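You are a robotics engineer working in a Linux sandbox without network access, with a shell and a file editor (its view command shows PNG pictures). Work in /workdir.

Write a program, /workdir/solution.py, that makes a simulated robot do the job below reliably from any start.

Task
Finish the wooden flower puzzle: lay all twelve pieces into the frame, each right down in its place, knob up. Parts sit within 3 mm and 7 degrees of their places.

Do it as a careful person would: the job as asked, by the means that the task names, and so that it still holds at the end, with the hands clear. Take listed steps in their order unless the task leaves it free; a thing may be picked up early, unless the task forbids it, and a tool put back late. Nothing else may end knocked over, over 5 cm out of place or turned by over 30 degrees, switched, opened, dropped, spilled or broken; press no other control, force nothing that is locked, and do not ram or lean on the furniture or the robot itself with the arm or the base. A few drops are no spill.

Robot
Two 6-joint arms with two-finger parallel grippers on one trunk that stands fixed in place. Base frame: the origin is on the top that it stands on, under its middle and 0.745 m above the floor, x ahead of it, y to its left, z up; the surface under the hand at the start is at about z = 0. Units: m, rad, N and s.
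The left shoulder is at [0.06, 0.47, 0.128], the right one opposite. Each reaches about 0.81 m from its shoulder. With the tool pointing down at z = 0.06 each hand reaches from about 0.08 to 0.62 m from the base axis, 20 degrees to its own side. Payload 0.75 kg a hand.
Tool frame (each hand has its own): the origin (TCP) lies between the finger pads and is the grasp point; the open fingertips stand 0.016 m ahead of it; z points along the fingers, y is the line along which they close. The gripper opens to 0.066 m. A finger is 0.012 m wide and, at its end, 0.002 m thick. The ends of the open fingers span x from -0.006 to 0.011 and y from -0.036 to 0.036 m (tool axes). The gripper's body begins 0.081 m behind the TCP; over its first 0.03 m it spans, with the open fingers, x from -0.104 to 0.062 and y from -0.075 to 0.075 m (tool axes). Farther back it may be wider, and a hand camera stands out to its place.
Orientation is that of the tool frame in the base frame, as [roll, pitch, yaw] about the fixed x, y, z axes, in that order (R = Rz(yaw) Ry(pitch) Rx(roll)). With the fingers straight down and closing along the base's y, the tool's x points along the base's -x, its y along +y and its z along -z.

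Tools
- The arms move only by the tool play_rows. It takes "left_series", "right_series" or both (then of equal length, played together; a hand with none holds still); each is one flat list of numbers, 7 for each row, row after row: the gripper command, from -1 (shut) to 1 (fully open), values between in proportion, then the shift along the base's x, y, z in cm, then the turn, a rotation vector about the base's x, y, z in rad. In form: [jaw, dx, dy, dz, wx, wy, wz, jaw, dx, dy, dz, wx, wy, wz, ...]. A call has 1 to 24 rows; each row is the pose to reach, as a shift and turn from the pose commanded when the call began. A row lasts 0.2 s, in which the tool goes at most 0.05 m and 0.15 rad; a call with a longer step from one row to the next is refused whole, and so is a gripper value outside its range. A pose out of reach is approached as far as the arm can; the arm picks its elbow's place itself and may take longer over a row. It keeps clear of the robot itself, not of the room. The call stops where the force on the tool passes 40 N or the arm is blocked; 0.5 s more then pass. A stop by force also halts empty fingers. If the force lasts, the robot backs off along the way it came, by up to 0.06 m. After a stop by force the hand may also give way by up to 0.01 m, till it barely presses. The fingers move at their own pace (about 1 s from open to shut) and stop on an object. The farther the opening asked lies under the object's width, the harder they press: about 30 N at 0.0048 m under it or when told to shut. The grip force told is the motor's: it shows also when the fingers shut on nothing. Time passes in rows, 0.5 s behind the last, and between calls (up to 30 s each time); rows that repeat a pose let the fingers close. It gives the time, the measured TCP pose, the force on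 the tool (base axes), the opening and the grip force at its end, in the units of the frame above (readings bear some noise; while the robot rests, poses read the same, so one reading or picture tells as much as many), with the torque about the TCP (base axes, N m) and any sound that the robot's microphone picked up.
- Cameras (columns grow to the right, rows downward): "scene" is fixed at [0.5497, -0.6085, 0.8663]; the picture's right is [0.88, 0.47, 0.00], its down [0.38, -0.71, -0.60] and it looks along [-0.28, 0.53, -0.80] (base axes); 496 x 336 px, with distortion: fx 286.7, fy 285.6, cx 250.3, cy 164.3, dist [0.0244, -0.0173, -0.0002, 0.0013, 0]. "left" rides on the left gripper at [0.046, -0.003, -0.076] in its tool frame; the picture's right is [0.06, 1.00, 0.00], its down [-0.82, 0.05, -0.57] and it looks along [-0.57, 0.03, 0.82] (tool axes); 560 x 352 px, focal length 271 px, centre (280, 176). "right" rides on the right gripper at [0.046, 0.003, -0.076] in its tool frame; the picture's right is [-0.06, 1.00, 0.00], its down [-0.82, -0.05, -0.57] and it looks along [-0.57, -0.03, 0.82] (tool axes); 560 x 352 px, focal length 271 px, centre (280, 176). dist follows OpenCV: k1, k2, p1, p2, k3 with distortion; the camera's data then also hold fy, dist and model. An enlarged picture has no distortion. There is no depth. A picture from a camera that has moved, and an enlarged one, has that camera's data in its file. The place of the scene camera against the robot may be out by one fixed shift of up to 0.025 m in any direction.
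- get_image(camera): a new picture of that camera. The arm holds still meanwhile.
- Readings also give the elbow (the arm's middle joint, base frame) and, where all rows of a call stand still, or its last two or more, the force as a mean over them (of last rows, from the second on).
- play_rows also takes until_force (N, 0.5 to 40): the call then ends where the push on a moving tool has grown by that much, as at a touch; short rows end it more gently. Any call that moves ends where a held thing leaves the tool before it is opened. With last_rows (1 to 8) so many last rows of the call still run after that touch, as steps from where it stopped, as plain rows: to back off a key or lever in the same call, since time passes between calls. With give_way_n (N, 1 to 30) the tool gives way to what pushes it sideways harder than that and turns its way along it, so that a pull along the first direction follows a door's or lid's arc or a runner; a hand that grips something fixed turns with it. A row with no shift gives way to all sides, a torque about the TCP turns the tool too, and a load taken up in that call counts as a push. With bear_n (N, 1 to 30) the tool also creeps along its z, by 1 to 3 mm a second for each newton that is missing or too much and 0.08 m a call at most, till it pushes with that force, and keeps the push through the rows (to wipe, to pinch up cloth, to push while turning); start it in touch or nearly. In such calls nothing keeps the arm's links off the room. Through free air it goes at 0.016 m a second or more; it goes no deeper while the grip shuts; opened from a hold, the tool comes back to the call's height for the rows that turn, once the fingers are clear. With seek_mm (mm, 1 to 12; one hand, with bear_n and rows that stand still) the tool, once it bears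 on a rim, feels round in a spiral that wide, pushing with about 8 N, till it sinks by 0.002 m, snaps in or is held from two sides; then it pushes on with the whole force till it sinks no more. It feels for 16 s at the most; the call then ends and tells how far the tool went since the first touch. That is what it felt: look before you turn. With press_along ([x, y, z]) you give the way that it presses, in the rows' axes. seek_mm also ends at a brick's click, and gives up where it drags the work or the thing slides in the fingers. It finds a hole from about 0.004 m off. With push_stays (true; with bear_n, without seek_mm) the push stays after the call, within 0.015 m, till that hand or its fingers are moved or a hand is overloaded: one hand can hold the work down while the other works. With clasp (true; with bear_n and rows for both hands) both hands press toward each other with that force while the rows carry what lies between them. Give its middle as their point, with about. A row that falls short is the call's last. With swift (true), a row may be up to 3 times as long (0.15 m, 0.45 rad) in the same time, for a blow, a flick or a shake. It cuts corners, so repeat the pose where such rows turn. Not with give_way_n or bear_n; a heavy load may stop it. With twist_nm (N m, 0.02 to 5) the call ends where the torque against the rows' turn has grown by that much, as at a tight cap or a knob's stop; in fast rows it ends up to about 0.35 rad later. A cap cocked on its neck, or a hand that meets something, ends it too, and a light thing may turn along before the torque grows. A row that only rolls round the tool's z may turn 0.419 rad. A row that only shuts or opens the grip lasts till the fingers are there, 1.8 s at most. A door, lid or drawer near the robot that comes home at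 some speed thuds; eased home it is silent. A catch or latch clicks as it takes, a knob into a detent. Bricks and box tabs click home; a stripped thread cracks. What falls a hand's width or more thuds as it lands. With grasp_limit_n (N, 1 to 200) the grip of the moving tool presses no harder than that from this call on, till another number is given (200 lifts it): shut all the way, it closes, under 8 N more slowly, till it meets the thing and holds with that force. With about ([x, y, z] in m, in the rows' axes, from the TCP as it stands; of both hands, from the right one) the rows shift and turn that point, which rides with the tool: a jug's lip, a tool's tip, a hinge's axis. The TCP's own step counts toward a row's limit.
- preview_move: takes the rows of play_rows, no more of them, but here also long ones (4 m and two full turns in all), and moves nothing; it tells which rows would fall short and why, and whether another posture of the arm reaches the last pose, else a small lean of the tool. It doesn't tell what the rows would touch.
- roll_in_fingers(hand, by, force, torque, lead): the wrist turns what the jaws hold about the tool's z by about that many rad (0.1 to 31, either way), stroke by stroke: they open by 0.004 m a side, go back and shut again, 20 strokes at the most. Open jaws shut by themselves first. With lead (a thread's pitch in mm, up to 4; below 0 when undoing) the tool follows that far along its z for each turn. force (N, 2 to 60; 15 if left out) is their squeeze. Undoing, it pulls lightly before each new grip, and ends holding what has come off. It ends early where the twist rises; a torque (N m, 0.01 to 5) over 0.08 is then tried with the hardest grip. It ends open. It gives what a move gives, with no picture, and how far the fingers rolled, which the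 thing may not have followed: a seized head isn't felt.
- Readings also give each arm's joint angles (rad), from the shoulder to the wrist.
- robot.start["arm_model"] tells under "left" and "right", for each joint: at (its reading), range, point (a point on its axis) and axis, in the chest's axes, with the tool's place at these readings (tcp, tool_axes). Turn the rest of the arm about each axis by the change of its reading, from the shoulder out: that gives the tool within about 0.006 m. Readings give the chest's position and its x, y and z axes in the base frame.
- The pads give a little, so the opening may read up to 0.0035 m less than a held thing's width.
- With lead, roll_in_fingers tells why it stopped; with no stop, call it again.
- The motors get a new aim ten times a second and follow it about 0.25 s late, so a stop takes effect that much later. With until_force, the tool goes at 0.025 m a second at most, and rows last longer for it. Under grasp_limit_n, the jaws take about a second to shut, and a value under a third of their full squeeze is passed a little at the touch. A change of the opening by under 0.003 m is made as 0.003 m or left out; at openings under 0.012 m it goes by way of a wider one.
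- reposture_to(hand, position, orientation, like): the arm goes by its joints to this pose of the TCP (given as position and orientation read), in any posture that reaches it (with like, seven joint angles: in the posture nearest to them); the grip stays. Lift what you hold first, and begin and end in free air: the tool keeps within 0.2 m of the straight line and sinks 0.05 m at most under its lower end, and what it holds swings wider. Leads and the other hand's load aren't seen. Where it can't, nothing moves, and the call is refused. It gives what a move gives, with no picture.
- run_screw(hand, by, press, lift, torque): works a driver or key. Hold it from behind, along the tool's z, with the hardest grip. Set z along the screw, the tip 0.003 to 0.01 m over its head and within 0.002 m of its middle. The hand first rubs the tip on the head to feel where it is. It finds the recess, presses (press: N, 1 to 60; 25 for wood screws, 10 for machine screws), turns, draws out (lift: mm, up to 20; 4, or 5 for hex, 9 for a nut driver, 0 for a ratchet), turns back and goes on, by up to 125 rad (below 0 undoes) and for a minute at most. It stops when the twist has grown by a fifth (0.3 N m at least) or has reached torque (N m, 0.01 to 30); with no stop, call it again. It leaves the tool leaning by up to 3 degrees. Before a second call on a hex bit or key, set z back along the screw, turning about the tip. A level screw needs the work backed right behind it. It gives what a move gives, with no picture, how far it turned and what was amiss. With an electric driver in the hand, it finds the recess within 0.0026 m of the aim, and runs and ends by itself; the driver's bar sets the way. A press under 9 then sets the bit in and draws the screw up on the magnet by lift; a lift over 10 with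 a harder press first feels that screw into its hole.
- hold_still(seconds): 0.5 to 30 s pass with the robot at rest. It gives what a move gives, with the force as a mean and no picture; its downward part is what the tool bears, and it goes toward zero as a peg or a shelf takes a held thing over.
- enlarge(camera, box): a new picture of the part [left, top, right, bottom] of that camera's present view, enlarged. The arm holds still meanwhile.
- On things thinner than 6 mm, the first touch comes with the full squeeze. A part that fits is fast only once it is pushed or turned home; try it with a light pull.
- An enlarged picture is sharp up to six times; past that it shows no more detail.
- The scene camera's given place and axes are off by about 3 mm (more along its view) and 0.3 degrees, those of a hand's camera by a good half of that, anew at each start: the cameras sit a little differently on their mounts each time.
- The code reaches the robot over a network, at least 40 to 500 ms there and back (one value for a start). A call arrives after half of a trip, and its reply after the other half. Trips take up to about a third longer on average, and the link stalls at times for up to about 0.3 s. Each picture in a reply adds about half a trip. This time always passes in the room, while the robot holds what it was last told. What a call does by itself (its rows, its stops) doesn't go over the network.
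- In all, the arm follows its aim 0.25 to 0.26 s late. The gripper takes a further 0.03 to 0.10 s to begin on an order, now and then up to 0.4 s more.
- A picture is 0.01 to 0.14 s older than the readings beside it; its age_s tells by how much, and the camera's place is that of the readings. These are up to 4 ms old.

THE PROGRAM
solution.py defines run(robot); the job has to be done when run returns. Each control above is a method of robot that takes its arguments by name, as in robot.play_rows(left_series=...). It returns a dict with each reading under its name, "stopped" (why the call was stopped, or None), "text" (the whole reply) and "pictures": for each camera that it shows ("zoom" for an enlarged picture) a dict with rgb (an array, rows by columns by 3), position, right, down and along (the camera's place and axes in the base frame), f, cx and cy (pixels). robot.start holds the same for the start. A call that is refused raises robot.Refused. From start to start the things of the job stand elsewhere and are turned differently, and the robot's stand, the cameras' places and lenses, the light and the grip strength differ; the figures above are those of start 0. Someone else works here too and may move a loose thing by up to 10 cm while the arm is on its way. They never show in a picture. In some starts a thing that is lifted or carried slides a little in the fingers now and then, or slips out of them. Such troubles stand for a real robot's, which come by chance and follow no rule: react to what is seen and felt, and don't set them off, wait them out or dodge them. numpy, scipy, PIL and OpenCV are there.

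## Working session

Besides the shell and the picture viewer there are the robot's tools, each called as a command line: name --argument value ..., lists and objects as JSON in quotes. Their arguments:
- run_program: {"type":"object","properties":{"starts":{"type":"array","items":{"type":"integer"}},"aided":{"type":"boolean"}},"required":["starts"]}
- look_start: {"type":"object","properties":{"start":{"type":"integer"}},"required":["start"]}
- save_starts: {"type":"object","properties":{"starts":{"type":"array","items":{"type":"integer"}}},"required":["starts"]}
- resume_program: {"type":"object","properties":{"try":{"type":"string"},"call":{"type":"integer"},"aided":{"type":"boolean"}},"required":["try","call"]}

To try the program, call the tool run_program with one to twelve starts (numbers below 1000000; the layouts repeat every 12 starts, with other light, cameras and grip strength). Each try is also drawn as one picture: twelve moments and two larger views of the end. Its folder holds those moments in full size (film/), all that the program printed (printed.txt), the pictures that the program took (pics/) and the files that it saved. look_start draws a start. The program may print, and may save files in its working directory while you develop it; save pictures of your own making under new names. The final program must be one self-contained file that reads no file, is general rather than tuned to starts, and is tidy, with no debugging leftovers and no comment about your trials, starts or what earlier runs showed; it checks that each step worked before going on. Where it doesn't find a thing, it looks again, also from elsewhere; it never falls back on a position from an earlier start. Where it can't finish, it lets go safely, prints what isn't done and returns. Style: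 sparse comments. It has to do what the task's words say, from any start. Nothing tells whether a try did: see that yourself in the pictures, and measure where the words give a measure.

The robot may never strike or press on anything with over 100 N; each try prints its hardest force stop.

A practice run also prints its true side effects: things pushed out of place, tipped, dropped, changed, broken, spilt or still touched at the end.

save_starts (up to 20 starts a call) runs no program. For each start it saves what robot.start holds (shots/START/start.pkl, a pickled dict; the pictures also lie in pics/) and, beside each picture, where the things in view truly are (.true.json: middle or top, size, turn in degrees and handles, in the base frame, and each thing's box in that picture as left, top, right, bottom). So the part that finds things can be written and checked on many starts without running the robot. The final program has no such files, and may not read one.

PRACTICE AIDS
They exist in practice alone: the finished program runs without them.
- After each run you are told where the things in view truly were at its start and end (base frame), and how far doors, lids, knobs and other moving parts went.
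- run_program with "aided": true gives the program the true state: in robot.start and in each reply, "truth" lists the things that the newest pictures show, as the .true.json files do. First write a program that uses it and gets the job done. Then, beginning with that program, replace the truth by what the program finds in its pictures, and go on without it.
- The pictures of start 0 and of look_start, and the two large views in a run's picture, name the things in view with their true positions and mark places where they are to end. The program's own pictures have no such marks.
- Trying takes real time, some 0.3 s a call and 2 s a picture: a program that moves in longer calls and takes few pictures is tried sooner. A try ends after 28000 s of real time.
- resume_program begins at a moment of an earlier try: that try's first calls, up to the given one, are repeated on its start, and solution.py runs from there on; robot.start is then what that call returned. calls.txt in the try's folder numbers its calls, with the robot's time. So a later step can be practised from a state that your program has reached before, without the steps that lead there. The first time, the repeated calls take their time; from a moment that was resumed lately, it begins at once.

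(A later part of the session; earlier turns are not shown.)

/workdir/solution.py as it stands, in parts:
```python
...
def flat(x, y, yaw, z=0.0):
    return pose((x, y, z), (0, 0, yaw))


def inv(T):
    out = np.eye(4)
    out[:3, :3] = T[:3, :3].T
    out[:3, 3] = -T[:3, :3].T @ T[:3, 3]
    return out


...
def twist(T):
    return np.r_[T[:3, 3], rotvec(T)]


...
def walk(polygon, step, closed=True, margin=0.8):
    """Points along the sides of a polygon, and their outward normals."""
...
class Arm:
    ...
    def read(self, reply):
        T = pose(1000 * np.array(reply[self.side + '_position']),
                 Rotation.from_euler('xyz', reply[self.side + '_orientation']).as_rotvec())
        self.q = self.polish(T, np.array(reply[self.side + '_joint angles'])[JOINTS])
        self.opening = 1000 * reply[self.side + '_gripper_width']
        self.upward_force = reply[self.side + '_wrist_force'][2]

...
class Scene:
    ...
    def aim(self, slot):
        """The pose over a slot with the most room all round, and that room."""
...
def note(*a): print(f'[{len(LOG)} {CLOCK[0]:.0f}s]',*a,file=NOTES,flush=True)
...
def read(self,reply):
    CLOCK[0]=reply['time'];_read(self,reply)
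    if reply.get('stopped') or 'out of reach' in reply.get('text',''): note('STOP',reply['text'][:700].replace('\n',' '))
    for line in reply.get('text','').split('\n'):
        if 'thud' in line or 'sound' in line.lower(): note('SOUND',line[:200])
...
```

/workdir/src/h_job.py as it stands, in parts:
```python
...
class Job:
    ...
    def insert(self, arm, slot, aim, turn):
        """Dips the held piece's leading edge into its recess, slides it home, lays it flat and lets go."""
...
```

```bash
cd /workdir && cat src/h_job.py
```

```text
# ---------------------------------------------------------------- lowering a piece


class Descent:
    """Lowers a held piece onto a goal in small steps, steering by the readings. The long joints keep their line only
    while they move, so the fine steering is left to the wrist."""

    def __init__(self, arm, kind, held, goal):
        self.arm, self.kind, self.held, self.goal = arm, kind, held, goal
        self.out = unit(goal[:2, 3] - arm.points[1, :2])
        self.aside = outward(self.out)
        self.free_forces = []

    @property
    def error(self):
        return difference(self.arm.tool @ self.held @ SOLE, self.goal @ SOLE)

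    @property
    def height(self):
        return self.error[2]

    @property
    def load(self):
        return self.arm.upward_force - np.median(self.free_forces[-5:])

    def outward_trim(self):
        return -0.5 * (self.error[:2] @ self.out) * self.out

    def side_trim(self):
        """The shift across the arm and the turn that are still needed, each large enough to get past friction."""
        errors = np.array([self.error[:2] @ self.aside, self.error[5] * self.kind.radius])
        aside, turn = -np.sign(errors) * np.maximum(0.9 * np.abs(errors), (0.35, 0.002 * self.kind.radius)) * (np.abs(errors) > 0.25)
        return np.r_[aside * self.aside, turn / self.kind.radius]

    def approach(self, height):
        """Through free air, with the whole arm."""
        for _ in range(30):
            trim, tilt = self.side_trim(), self.error[3:5]
            self.arm.nudge((*(trim[:2] + self.outward_trim()), -2.5), (*(-0.7 * tilt * (np.hypot(*tilt) > 0.012)), trim[2]))
            trace(self, 'a')
            if not self.arm.holds_knob:
                raise Setback(f'the {self.kind.name} slipped out')
            if self.free_forces and self.load > 9:
                raise Setback('the piece met something on its way down')
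            self.free_forces.append(self.arm.upward_force)
            if self.height < height and len(self.free_forces) > 2:
                return

    def trim(self):
        for _ in range(5):
            if np.linalg.norm(self.side_trim() * (1, 1, self.kind.radius)) > 0.45:
                self.arm.swivel([self.side_trim()])
                trace(self, 't')

    def lower(self, clear, end):
        """Goes down to a height, or till the piece bears on something. Above the height `clear` it can't."""
        for _ in range(40):
            before = self.height
            if before < end or self.load > (8 if before > clear else 3):
                return
            self.arm.nudge((*(-0.4 * self.error[:2] * (self.load < 2) - 0.15 * self.out), -1.3))
            trace(self, 'l')
            if clear < self.height < before - 0.5:
                self.free_forces.append(self.arm.upward_force)

    def press(self, load=3.0):
        for _ in range(12):
            if self.load < load:
                self.arm.nudge((*(-0.3 * self.out), -1.3))
                trace(self, 'p')

    def slide(self, way, beyond):
        """Swings the piece along till it is that far beyond its goal, or the wall of the recess holds it."""
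        for _ in range(5):
            if self.error[:2] @ way < beyond:
                self.arm.swivel([(*(1.4 * way), 0)])
                trace(self, 's')
                self.press(1.5)

    def level(self, lead):
        """Lets the piece down flat, about a point of its leading edge."""
        steps = int(np.hypot(*self.error[3:5]) / 0.03 + 0.6)
        turn = np.r_[-self.error[3:5] / max(steps, 1), 0]
        for _ in range(steps):
            tool = self.arm.tool
            shift = np.cross(turn, tool[:3, 3] - apply(tool @ self.held, lead))
            self.arm.nudge(shift + (0, 0, 0.7 * np.clip(self.load - 3, -2, 6)), turn)
            trace(self, 'v')

    def rub(self, radius):
        """Rubs the piece round in a circle, so that it finds its recess."""
        ring = polar(radius, np.arange(0, 361, 40))
        turns = 0.4 * radius / self.kind.radius * np.sin(np.pi / 2 * np.arange(len(ring)))
        self.arm.swivel([*np.c_[ring, turns], np.zeros(3)])
        trace(self, 'r')

    def ease(self):
        """Takes most of the load off."""
        for _ in range(4):
            if self.load > 1.5:
                self.arm.nudge((0, 0, 1.2))
                trace(self, 'e')


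# ---------------------------------------------------------------- the job

HALVES = [0, 0, 280, 176], [280, 0, 560, 176]
MOST_TRIES, MOST_STEPS = 14, 150


class Job:
    def __init__(self, robot):
        self.arms = [Arm(robot, 'right'), Arm(robot, 'left')]
        self.scene, self.active = Scene(), None
        self.load, self.held = None, None
        self.survey_turns = [0.0, -0.9, 0.9, -1.8, 0.0, 1.8, -0.4]
        self.calibrated, self.reviewed = False, set()

    # ------------------------------------------------------------ getting about

    def park(self, arm):
        self.go(arm, hand_pose((280, arm.sign * 400, 220), 0))

    def use(self, arm):
        if self.active not in (None, arm):
            self.park(self.active)
        self.active = arm

    def go(self, arm, T):
        """Goes to a tool pose by way of the travelling height."""
        here = arm.tool
        near = distance(here, T) < 12 and np.linalg.norm(rotvec(T @ inv(here))) < 0.2
        way = [] if near else [aloft(S) for S in (here, T) if S[2, 3] < TRAVEL_HEIGHT - 10]
        arm.move(*[S for S in way if arm.joints_for(S, 0.0) is not None], T)

    def go_and_look(self, arm, target, height, turn=0.0, aside=0.0):
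        """A view of a target from about that far above it. Near the limits of its reach, the hand leans."""
        outward_at = pose(target[:3, 3], (0, 0, arm.bearing(target)))
        for back, lean in product((0, 30, -30, 60, 100, 150), (0, 0.2, -0.2, 0.4, -0.4)):
            T = outward_at @ pose((-back, 0, 0), (0, -lean, 0)) @ flat(0, 0, turn) @ hand_pose((10, aside, height), 0)
            if arm.joints_for(T, 0.08) is not None and nearness(arm, T) < 15:
                self.go(arm, T)
                return arm.look()
        raise Setback('that spot is out of reach')

    def look_at(self, arm, kind, T, turn, aside=0.0):
        """A close view of a piece; a long one lies across the picture."""
        across = wrap(yaw_of(T) + np.pi / 2 - arm.bearing(T), np.pi) if kind.radius > 33 else 0
        return self.go_and_look(arm, T, 85, across + turn, aside)

    def nearest_arm(self, T):
        return min(self.arms, key=lambda arm: np.linalg.norm(T[:2, 3] - arm.points[1, :2]) - 80 * (arm is self.active))

    # ------------------------------------------------------------ looking round

    def search_frame(self, arm):
        """Returns a view that shows the frame, and its fit."""
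        for x, y, yaw in ((350, 90, -1.57), (300, 60, -0.6), (380, 170, -1.2), (250, 80, -1.0), (330, 30, -2.0), (300, 200, -1.3),
                          (240, 120, -2.2), (450, 180, -1.6)):
            T = hand_pose((x, arm.sign * y, 240), arm.sign * yaw, 0.1)
            if arm.joints_for(T) is None:
                continue
            self.go(arm, T)
            for box in (None, [130, 0, 430, 189]):
                view, edges = arm.look(box), self.scene.edges()
                found = find_frame(view, edges)
                if found.score < 0.45 and self.scene.frame is not None:
                    found = best_of([found, refit_frame(view, edges, self.scene.frame, 40 * view.zoom)])
                note('search', round(found.score, 2), found.count)
                if found.score > (0.35 if self.calibrated else 0.42) and found.count > 200:
                    return view, found
        raise Setback('the frame was not found')

    def sight_frame(self, arm, count):
        """Adds sightings of the frame from several poses to the calibration; returns its largest misfit."""
        scene, wanted = self.scene, len(arm.sightings) + count
        self.use(arm)
        view, found = self.search_frame(arm)
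        arm.sightings.append((arm.q, inv(found.T) @ view.camera))
        scene.frame, misfit = calibrate(self.arms, found.T)
        way = scene.frame[:2, 3] - arm.points[1, :2]
        spot = scene.frame[:2, 3] - unit(way) * max(20, np.linalg.norm(way) - 490)
        for turn, height, aside in ((1.3, 130, 0), (2.5, 100, 30), (0, 90, -30), (-1.3, 150, -20), (-2.5, 110, 20),
                                    (0.7, 170, 10), (-0.7, 100, 0), (-1.9, 160, 0), (1.9, 160, 0)):
            T = hand_pose((*(spot + aside * outward(unit(way))), height), arm.bearing(scene.frame) - arm.sign * turn)
            if len(arm.sightings) < wanted and arm.joints_for(T) is not None:
                self.go(arm, T)
                view = arm.look()
                found = refit_frame(view, scene.edges(), scene.frame)
                if found.score > 0.45 and found.count > 120:
                    arm.sightings.append((arm.q, inv(found.T) @ view.camera))
                    scene.frame, misfit = calibrate(self.arms, scene.frame)
        note('sighted', arm.side, len(arm.sightings), round(misfit, 2), scene.frame[:3, 3], arm.offset * 1e3)
        return misfit if len(arm.sightings) >= wanted - count // 3 else np.inf

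    def calibrate(self):
        """The first arm looks again at the end, which tells whether the frame lay still all the while."""
        for arm in self.arms:
            arm.sightings, arm.offset, arm.mount = [], np.zeros(6), arm.read_mount
            self.park(arm)
        if any(self.sight_frame(arm, count) > 3.0 for arm, count in zip(self.arms * 2, (6, 6, 1))):
            raise Setback('the views of the frame do not agree')
        self.calibrated = True

    def in_hand(self, arm):
        return self.load and Piece(self.load.kind, arm.tool @ self.held, 1.0)

    def locate_frame(self, arm, view):
        """Updates the frame's pose from a view, or else by a search from above. True if the view sufficed."""
        if self.scene.track([view], self.in_hand(arm)):
            return True
        self.scene.move_frame(levelled(self.search_frame(arm)[1].T, FRAME_HEIGHT))
        return False

    def survey(self, arm, turn):
        self.use(arm)
        for x, y in ((220, 170), (380, 170), (460, 300), (370, 330), (330, 480), (200, 300)) + ((300, 40), (400, 70)) * (turn != 0):
            T = hand_pose((x, arm.sign * y, 240), arm.sign * turn, -0.1)
            if arm.joints_for(T) is not None:
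                self.go(arm, T)
                self.scene.spot_pieces(arm.look())
        note('survey', [(p.kind.name, float(round(p.trust, 2)), p.T[:2, 3].round().tolist()) for p in self.scene.loose])

    def inspect(self, arm, piece):
        """Measures a piece from close by."""
        scene = self.scene
        for turn in (0.0, 0.7, -0.7):
            view, sunk = self.look_at(arm, piece.kind, piece.T, turn), scene.over_frame(piece.T)
            if sunk and not self.locate_frame(arm, view):
                continue
            guess = fit_piece(view, piece.kind, piece.T, sunk)
            kind, found = identify(view, piece.kind.paint, piece.T[:3, 3], sunk, 25)
            if trust_in(piece.kind, guess) > trust_in(kind, found) - 0.1 * sunk:
                kind, found = piece.kind, guess
            if found.score > 0.27:
                view = arm.look(box_round_piece(view, kind, found.T))
                found = best_of([fit_piece(view, kind, found.T, sunk), search_piece(view, kind, found.T[:3, 3], sunk, 8)]
                                + ([fit_in_recess(view, kind, found.T)] if sunk else []))
            note('inspect', kind.name, round(found.score, 2), found.count, found.T is not None and difference(found.T, piece.T) * K)
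            if found.score > 0.42 and not scene.is_seated(found.T):
                piece.kind, piece.T, piece.trust = kind, found.T, 1.0
                scene.loose = [p for p in scene.loose if p is piece or distance(p.T, piece.T) > 22]
                return
        scene.loose.remove(piece)
        scene.dismissed.append(piece.T)
        scene.spot_pieces(self.go_and_look(arm, piece.T, 200))
        raise Setback(f'the {piece.kind.name} is not where it was')

    def check(self, slots):
        """Looks closely at the nearest of some filled slots, and at the others in sight. A piece that isn't right down
        in its place counts as loose again."""
        scene, doubts = self.scene, 0
        slot = min(slots, key=lambda s: distance(scene.frame @ s.place, self.active.tool))
        arm, best, slot.checked = self.nearest_arm(scene.frame @ slot.place), Fit(slot.filled, 0.35), False
        self.use(arm)
        for turn, aside in ((0, 45), (0, -45), (0.5, 45), (-0.5, -45), (1.2, -45), (-1.2, 45)):
            whole = self.look_at(arm, slot.kind, scene.frame @ slot.place, turn, aside)
            if not self.locate_frame(arm, whole):
                continue
            for other in [s for s in slots if s not in self.reviewed]:
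                T = scene.frame @ other.filled
                if whole.sees(apply(T, lift(border(other.kind, np.eye(4))))).mean() < (0.6 if other is slot else 0.97):
                    continue
                view = scene.masked(arm.look(box_round_piece(whole, other.kind, T)), scene.frame, but=other)
                found = fit_in_recess(view.but(camera=inv(scene.frame) @ view.camera), other.kind, other.filled)
                misfit = other.misfit(found.T) if found.score > 0.4 and found.count > 35 else None
                note('check' + '!' * (other is slot), other.kind.name, scene.slots.index(other), misfit and round(misfit, 2), round(found.score, 2), found.count, round(view.zoom, 1), found.T is not None and twist(inv(other.place) @ found.T) * K)
                if misfit is not None and misfit < 1:
                    scene.seat(other, found.T)
                    self.reviewed.add(other)
                elif other is slot:
                    doubts, best = doubts + (2 if misfit and misfit > 1.5 else 1), best_of([best, found])
                elif misfit:
                    other.checked = False
            if slot.checked:
                return
            if doubts > 3:
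                break
        slot.filled = best.T
        scene.unseat(slot)

    # ------------------------------------------------------------ handling

    def pick(self, arm, piece, grasp):
        """Takes a piece by its knob."""
        scene, kind, arm.jaw = self.scene, piece.kind, PICK_OPENING
        arm.attempts.append(piece.T @ grasp)
        self.reviewed.clear()
        self.go(arm, piece.T @ pose((0, 0, 32)) @ grasp)
        for height in (32, 0):
            target = piece.T @ pose((0, 0, height)) @ grasp
            arm.move(raised(target, 3), pace=10)
            arm.settle(target, 3 if height else 1.5)
            view = arm.look(box_round_piece(arm.sight(), kind, piece.T))
            found = fit_piece(view, kind, piece.T, scene.over_frame(piece.T), 4.0 if height else 2.0, (3, 3, 2, 0.05, 0.05, 0.05))
            note('pick', height, round(found.score, 2), found.count, twist(inv(piece.T) @ found.T) * K, twist(inv(arm.tool) @ target) * K)
            if found.score < 0.27:
                raise Setback(f'the {kind.name} is not under the hand')
            piece.T = found.T
        arm.settle(piece.T @ grasp, 2.0)
        self.held = inv(arm.tool) @ piece.T
        self.held[1, 3] = -self.held[1, 2] * GRIP_HEIGHT
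        scene.doubt_neighbours(piece.T)
        arm.grip(0)
        if not arm.holds_knob:
            raise Setback('the fingers missed the knob')
        self.load = piece
        scene.loose.remove(piece)
        arm.move(piece.T @ pose((0, 0, 15)) @ grasp, raised(piece.T @ grasp, HOVER_HEIGHT), pace=15)

    def measure_held(self, arm):
        """Measures how the piece sits in the fingers."""
        kind, T, sight = self.load.kind, arm.tool @ self.held, arm.sight()
        if not arm.holds_knob:
            raise Setback(f'the {kind.name} slipped out')
        points = apply(T, lift(walk(shrunk(kind.outline, -5), 3)[0]))
        view = arm.look(box_round(sight, points[sight.sees(points)] if sight.sees(points).any() else points))
        found = fit_in_fingers(view, kind, arm.tool @ self.held, arm.tool)
        note('held', round(found.score, 2), found.count, found.T is not None and twist(inv(arm.tool @ self.held) @ found.T) * K)
        if found.score < 0.27:
            raise Setback(f'the {kind.name} does not show in the fingers')
        self.held = inv(arm.tool) @ found.T

    def hover(self, arm, place):
        """Brings the held piece over a place in frame axes, and measures both. True if the frame shows where it was."""
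        before = self.scene.frame @ place
        self.go(arm, raised(before, HOVER_HEIGHT) @ inv(self.held))
        self.measure_held(arm)
        return self.locate_frame(arm, arm.look()) and distance(before, self.scene.frame @ place) < 12

    def line_up(self, arm, place):
        """Brings the held piece close over a place in the frame; returns the descent that goes on from there."""
        scene = self.scene
        for last in (False, False, True):
            if not any(self.hover(arm, place) for _ in range(3)):
                raise Setback('the frame does not show under the piece')
            for height in (HOVER_HEIGHT, 31):
                arm.move(raised(scene.frame @ place, height) @ inv(self.held), pace=10)
            descent = Descent(arm, self.load.kind, self.held, scene.frame @ place)
            descent.approach(20)
            self.measure_held(arm)
            tracked = scene.track([arm.look(box) for box in HALVES], self.in_hand(arm))
            descent.held, descent.goal = self.held, scene.frame @ place
            if last or tracked and np.hypot(*descent.error[:2]) < 4 and np.linalg.norm(descent.error[3:]) < 0.06:
                return descent

    def insert(self, arm, slot, aim, turn):
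        """Dips the held piece's leading edge into its recess, slides it home, lays it flat and lets go."""
        scene, kind = self.scene, slot.kind
        arm.attempts.append(scene.frame @ aim @ turn @ inv(self.held))
        for _ in range(3):
            descent = self.line_up(arm, aim @ kind.entry @ turn)
            self.enter(descent, aim, turn)
            trace(descent, None)
            if descent.height < 4.5:
                break
        descent.ease()
        if kind is PETAL and descent.height < 2.5:  # right out against the wall, which leaves room for the others
            descent.goal = scene.frame @ slot.place
            descent.slide(descent.goal[:2, 0], 0.0)
            descent.ease()
        trace(descent, None)
        slot.filled = levelled(inv(scene.frame) @ arm.tool @ self.held, slot.place[2, 3])
        scene.doubt_neighbours(scene.frame @ slot.place)
        self.release(arm)

    def enter(self, descent, aim, turn):
        kind, place = descent.kind, self.scene.frame @ aim
        descent.trim()
        descent.lower(10, 5)
        descent.goal = place @ turn
        descent.slide(place[:2, :2] @ kind.lead, 1.0)
        descent.level(apply(inv(turn), kind.toe))
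        descent.press()
        for radius in (2.0, 3.0):
            if descent.height > 2.5:
                descent.rub(radius)
                descent.press()

    def set_down(self, arm, T):
        """Stands the held piece on whatever is under T."""
        arm.attempts.append(T @ inv(self.held))
        self.go(arm, raised(T, HOVER_HEIGHT) @ inv(self.held))
        arm.move(raised(T, 31) @ inv(self.held), pace=10)
        descent = Descent(arm, self.load.kind, self.held, T)
        descent.approach(18)
        descent.lower(12, -30)
        descent.ease()
        trace(descent, None)
        self.scene.loose.append(self.in_hand(arm))
        self.release(arm)

    def release(self, arm):
        self.load = None
        arm.grip(RELEASE_OPENING)
        arm.rise(35)
        arm.jaw = OPEN

    def recover(self):
        """Empties the hand and takes it up. A piece that it has lost is looked for."""
        arm, piece = self.active or self.arms[0], self.load
        rests = [piece.T, levelled(arm.tool @ self.held, FRAME_HEIGHT + THICKNESS)] if piece else []
        for T in rests:
            if self.load and arm.holds_knob:
                with reported():
                    return self.set_down(arm, T)
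        if arm.jaw == 0:
            self.release(arm)
        self.load = None
        if arm.tool[2, 3] < TRAVEL_HEIGHT - 10:
            arm.rise(TRAVEL_HEIGHT - arm.tool[2, 3])
        if piece:
            arm.jaw = OPEN
            self.scene.spot_pieces(self.go_and_look(arm, levelled(arm.tool, BOARD_HEIGHT), 200))

    # ------------------------------------------------------------ the course of the job

    def transfer(self, piece, slot, aside=False):
        """Takes a piece to its slot or, if need be, to a rest on the way there."""
        scene, kind = self.scene, slot.kind
        _, arm, second = Planner(self.arms, scene).route(piece, slot)
        self.use(arm)
        self.inspect(arm, piece)
        if piece.kind is not kind:
            return
        planner = Planner(self.arms, scene)
        costs, turns = planner.direct(arm, piece, slot)
        direct = FORBIDDEN if aside else min(costs.min(), FORBIDDEN)
        note('=====', kind.name, scene.slots.index(slot), arm.side, round(costs.min(), 2), second and second.side, aside, np.degrees([TURNS[costs.argmin()], LEANS[costs.argmin()]]))
        if second or direct == FORBIDDEN:
            cost, grasp, rest = planner.stopover(piece, slot, arm, second or arm)
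            if cost + 0.5 * HANDOVER < direct:
                rest = inv(scene.frame) @ rest
                self.pick(arm, piece, GRASPS[grasp])
                self.hover(arm, rest)
                return self.set_down(arm, scene.frame @ rest)
        grasp = costs.argmin()
        if direct == FORBIDDEN:
            raise Setback(f'no grasp takes the {kind.name} to its place')
        self.pick(arm, piece, GRASPS[grasp])
        aim, room = scene.aim(slot)
        note('aim', twist(inv(slot.place) @ aim) * K, round(room, 2))
        self.insert(arm, slot, aim, flat(0, 0, turns[grasp]))

    def next_pair(self):
        """Pieces that lie on the frame come first, the flower's middle after its petals."""
        scene, planner = self.scene, Planner(self.arms, self.scene)
        lying = [piece.kind for piece in scene.on_frame()]
        for kind in sorted(KINDS, key=lambda kind: kind not in lying):
            if kind is MIDDLE and scene.empty(PETAL):
                continue
            for piece, slot in planner.pairs(kind):
                if slot.tries < MOST_TRIES:
                    return piece, slot

    def fill(self, piece, slot):
        """Takes a piece to its slot, or first makes room for it there."""
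        scene = self.scene
        cover = scene.covering(piece, slot)
        slot.tries += 1
        if cover:
            self.transfer(cover, scene.empty(cover.kind)[0], aside=True)
        elif scene.neighbours(slot) and slot.tries % 2 and scene.aim(slot)[1] < (0.4 if slot.tries > 1 else 0.1):
            note('INTRUDER', scene.slots.index(slot), scene.slots.index(scene.intruder(slot)), scene.aim(slot)[1])
            scene.unseat(scene.intruder(slot))
        else:
            self.transfer(piece, slot)

    def search(self):
        """Looks for missing pieces, also in the slots that they were to go in."""
        scene, turn = self.scene, self.survey_turns.pop(0)
        for arm in sorted(self.arms, key=lambda arm: arm is not self.active):
            self.survey(arm, turn)
        scene.loose += [Piece(slot.kind, scene.frame @ slot.place, 0.3) for slot in scene.empty() if slot.tries]

    def step(self):
        """Does the next thing that needs doing. False if there is none."""
        scene = self.scene
        if not self.calibrated:
            self.calibrate()
        elif scene.unchecked():
            self.check(scene.unchecked())
        elif pair := self.next_pair():
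            self.fill(*pair)
        elif self.survey_turns and any(slot.tries < MOST_TRIES for slot in scene.empty()):
            self.search()
        elif due := [slot for slot in scene.filled() if slot not in self.reviewed]:
            self.check(due)
        else:
            return False
        return True

    def run(self):
        for _ in range(MOST_STEPS):
            try:
                if not self.step():
                    break
            except Setback as setback:
                note('SETBACK', setback)
                print(f'Setback: {setback}')
                with reported():
                    self.recover()
        with reported():
            self.use(None)
        left = [slot.kind.name for slot in self.scene.slots if not slot.checked]
        print('Not done: ' + ', '.join(left) if left else 'All twelve pieces lie in their places.')


def run(robot):
    Job(robot).run()
```

```bash
cd /workdir && cat > dev/final.sh <<'EOF'
#!/bin/bash
cd /workdir && cat src/[a-h]_*.py | grep -vE '^\s*(note|trace)\(' > solution.py && python -m py_compile solution.py && echo built final
grep -nE '\b(note|trace|K)\b' solution.py
python -m pyflakes solution.py 2>/dev/null
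awk 'length>140{print FILENAME": "FNR": "length}' solution.py
wc solution.py
EOF
chmod +x dev/final.sh && dev/final.sh; python - <<'EOF'
import ast,collections
src=open('/workdir/solution.py').read()
t=ast.parse(src)
defs=set();uses=collections.Counter()
for n in ast.walk(t):
    if isinstance(n,(ast.FunctionDef,ast.ClassDef)): defs.add(n.name)
    if isinstance(n,ast.Name):
        if isinstance(n.ctx,ast.Store): defs.add(n.id)
        else: uses[n.id]+=1
    if isinstance(n,ast.Attribute):
        if isinstance(n.ctx,ast.Store): defs.add(n.attr)
        else: uses[n.attr]+=1
    if isinstance(n,(ast.Import,ast.ImportFrom)):
        for a in n.names: defs.add((a.asname or a.name))
print(sorted(d for d in defs if not uses[d]))
# unused locals per function
for f in ast.walk(t):
    if isinstance(f,ast.FunctionDef):
        st={n.id for n in ast.walk(f) if isinstance(n,ast.Name) and isinstance(n.ctx,ast.Store)}|{a.arg for a in f.args.args}
        ld={n.id for n in ast.walk(f) if isinstance(n,ast.Name) and isinstance(n.ctx,ast.Load)}
        u=st-ld-{'_','self'}
        if u: print(f.name,u)
EOF
```

```text
built final
 1680 10008 81698 solution.py
['_', '__init__']
transfer {'room'}
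```

```bash
cd /workdir && python - <<'EOF'
p='src/h_job.py';s=open(p).read()
old="""        aim, room = scene.aim(slot)
        note('aim', twist(inv(slot.place) @ aim) * K, round(room, 2))
        self.insert(arm, slot, aim, flat(0, 0, turns[grasp]))"""
new="""        note('aim', twist(inv(slot.place) @ scene.aim(slot)[0]) * K, round(scene.aim(slot)[1], 2))
        self.insert(arm, slot, scene.aim(slot)[0], flat(0, 0, turns[grasp]))"""
assert old in s
open(p,'w').write(s.replace(old,new))
EOF
dev/final.sh && cp solution.py backup/final_1.py
```

```text
built final
 1679 10004 81677 solution.py
```

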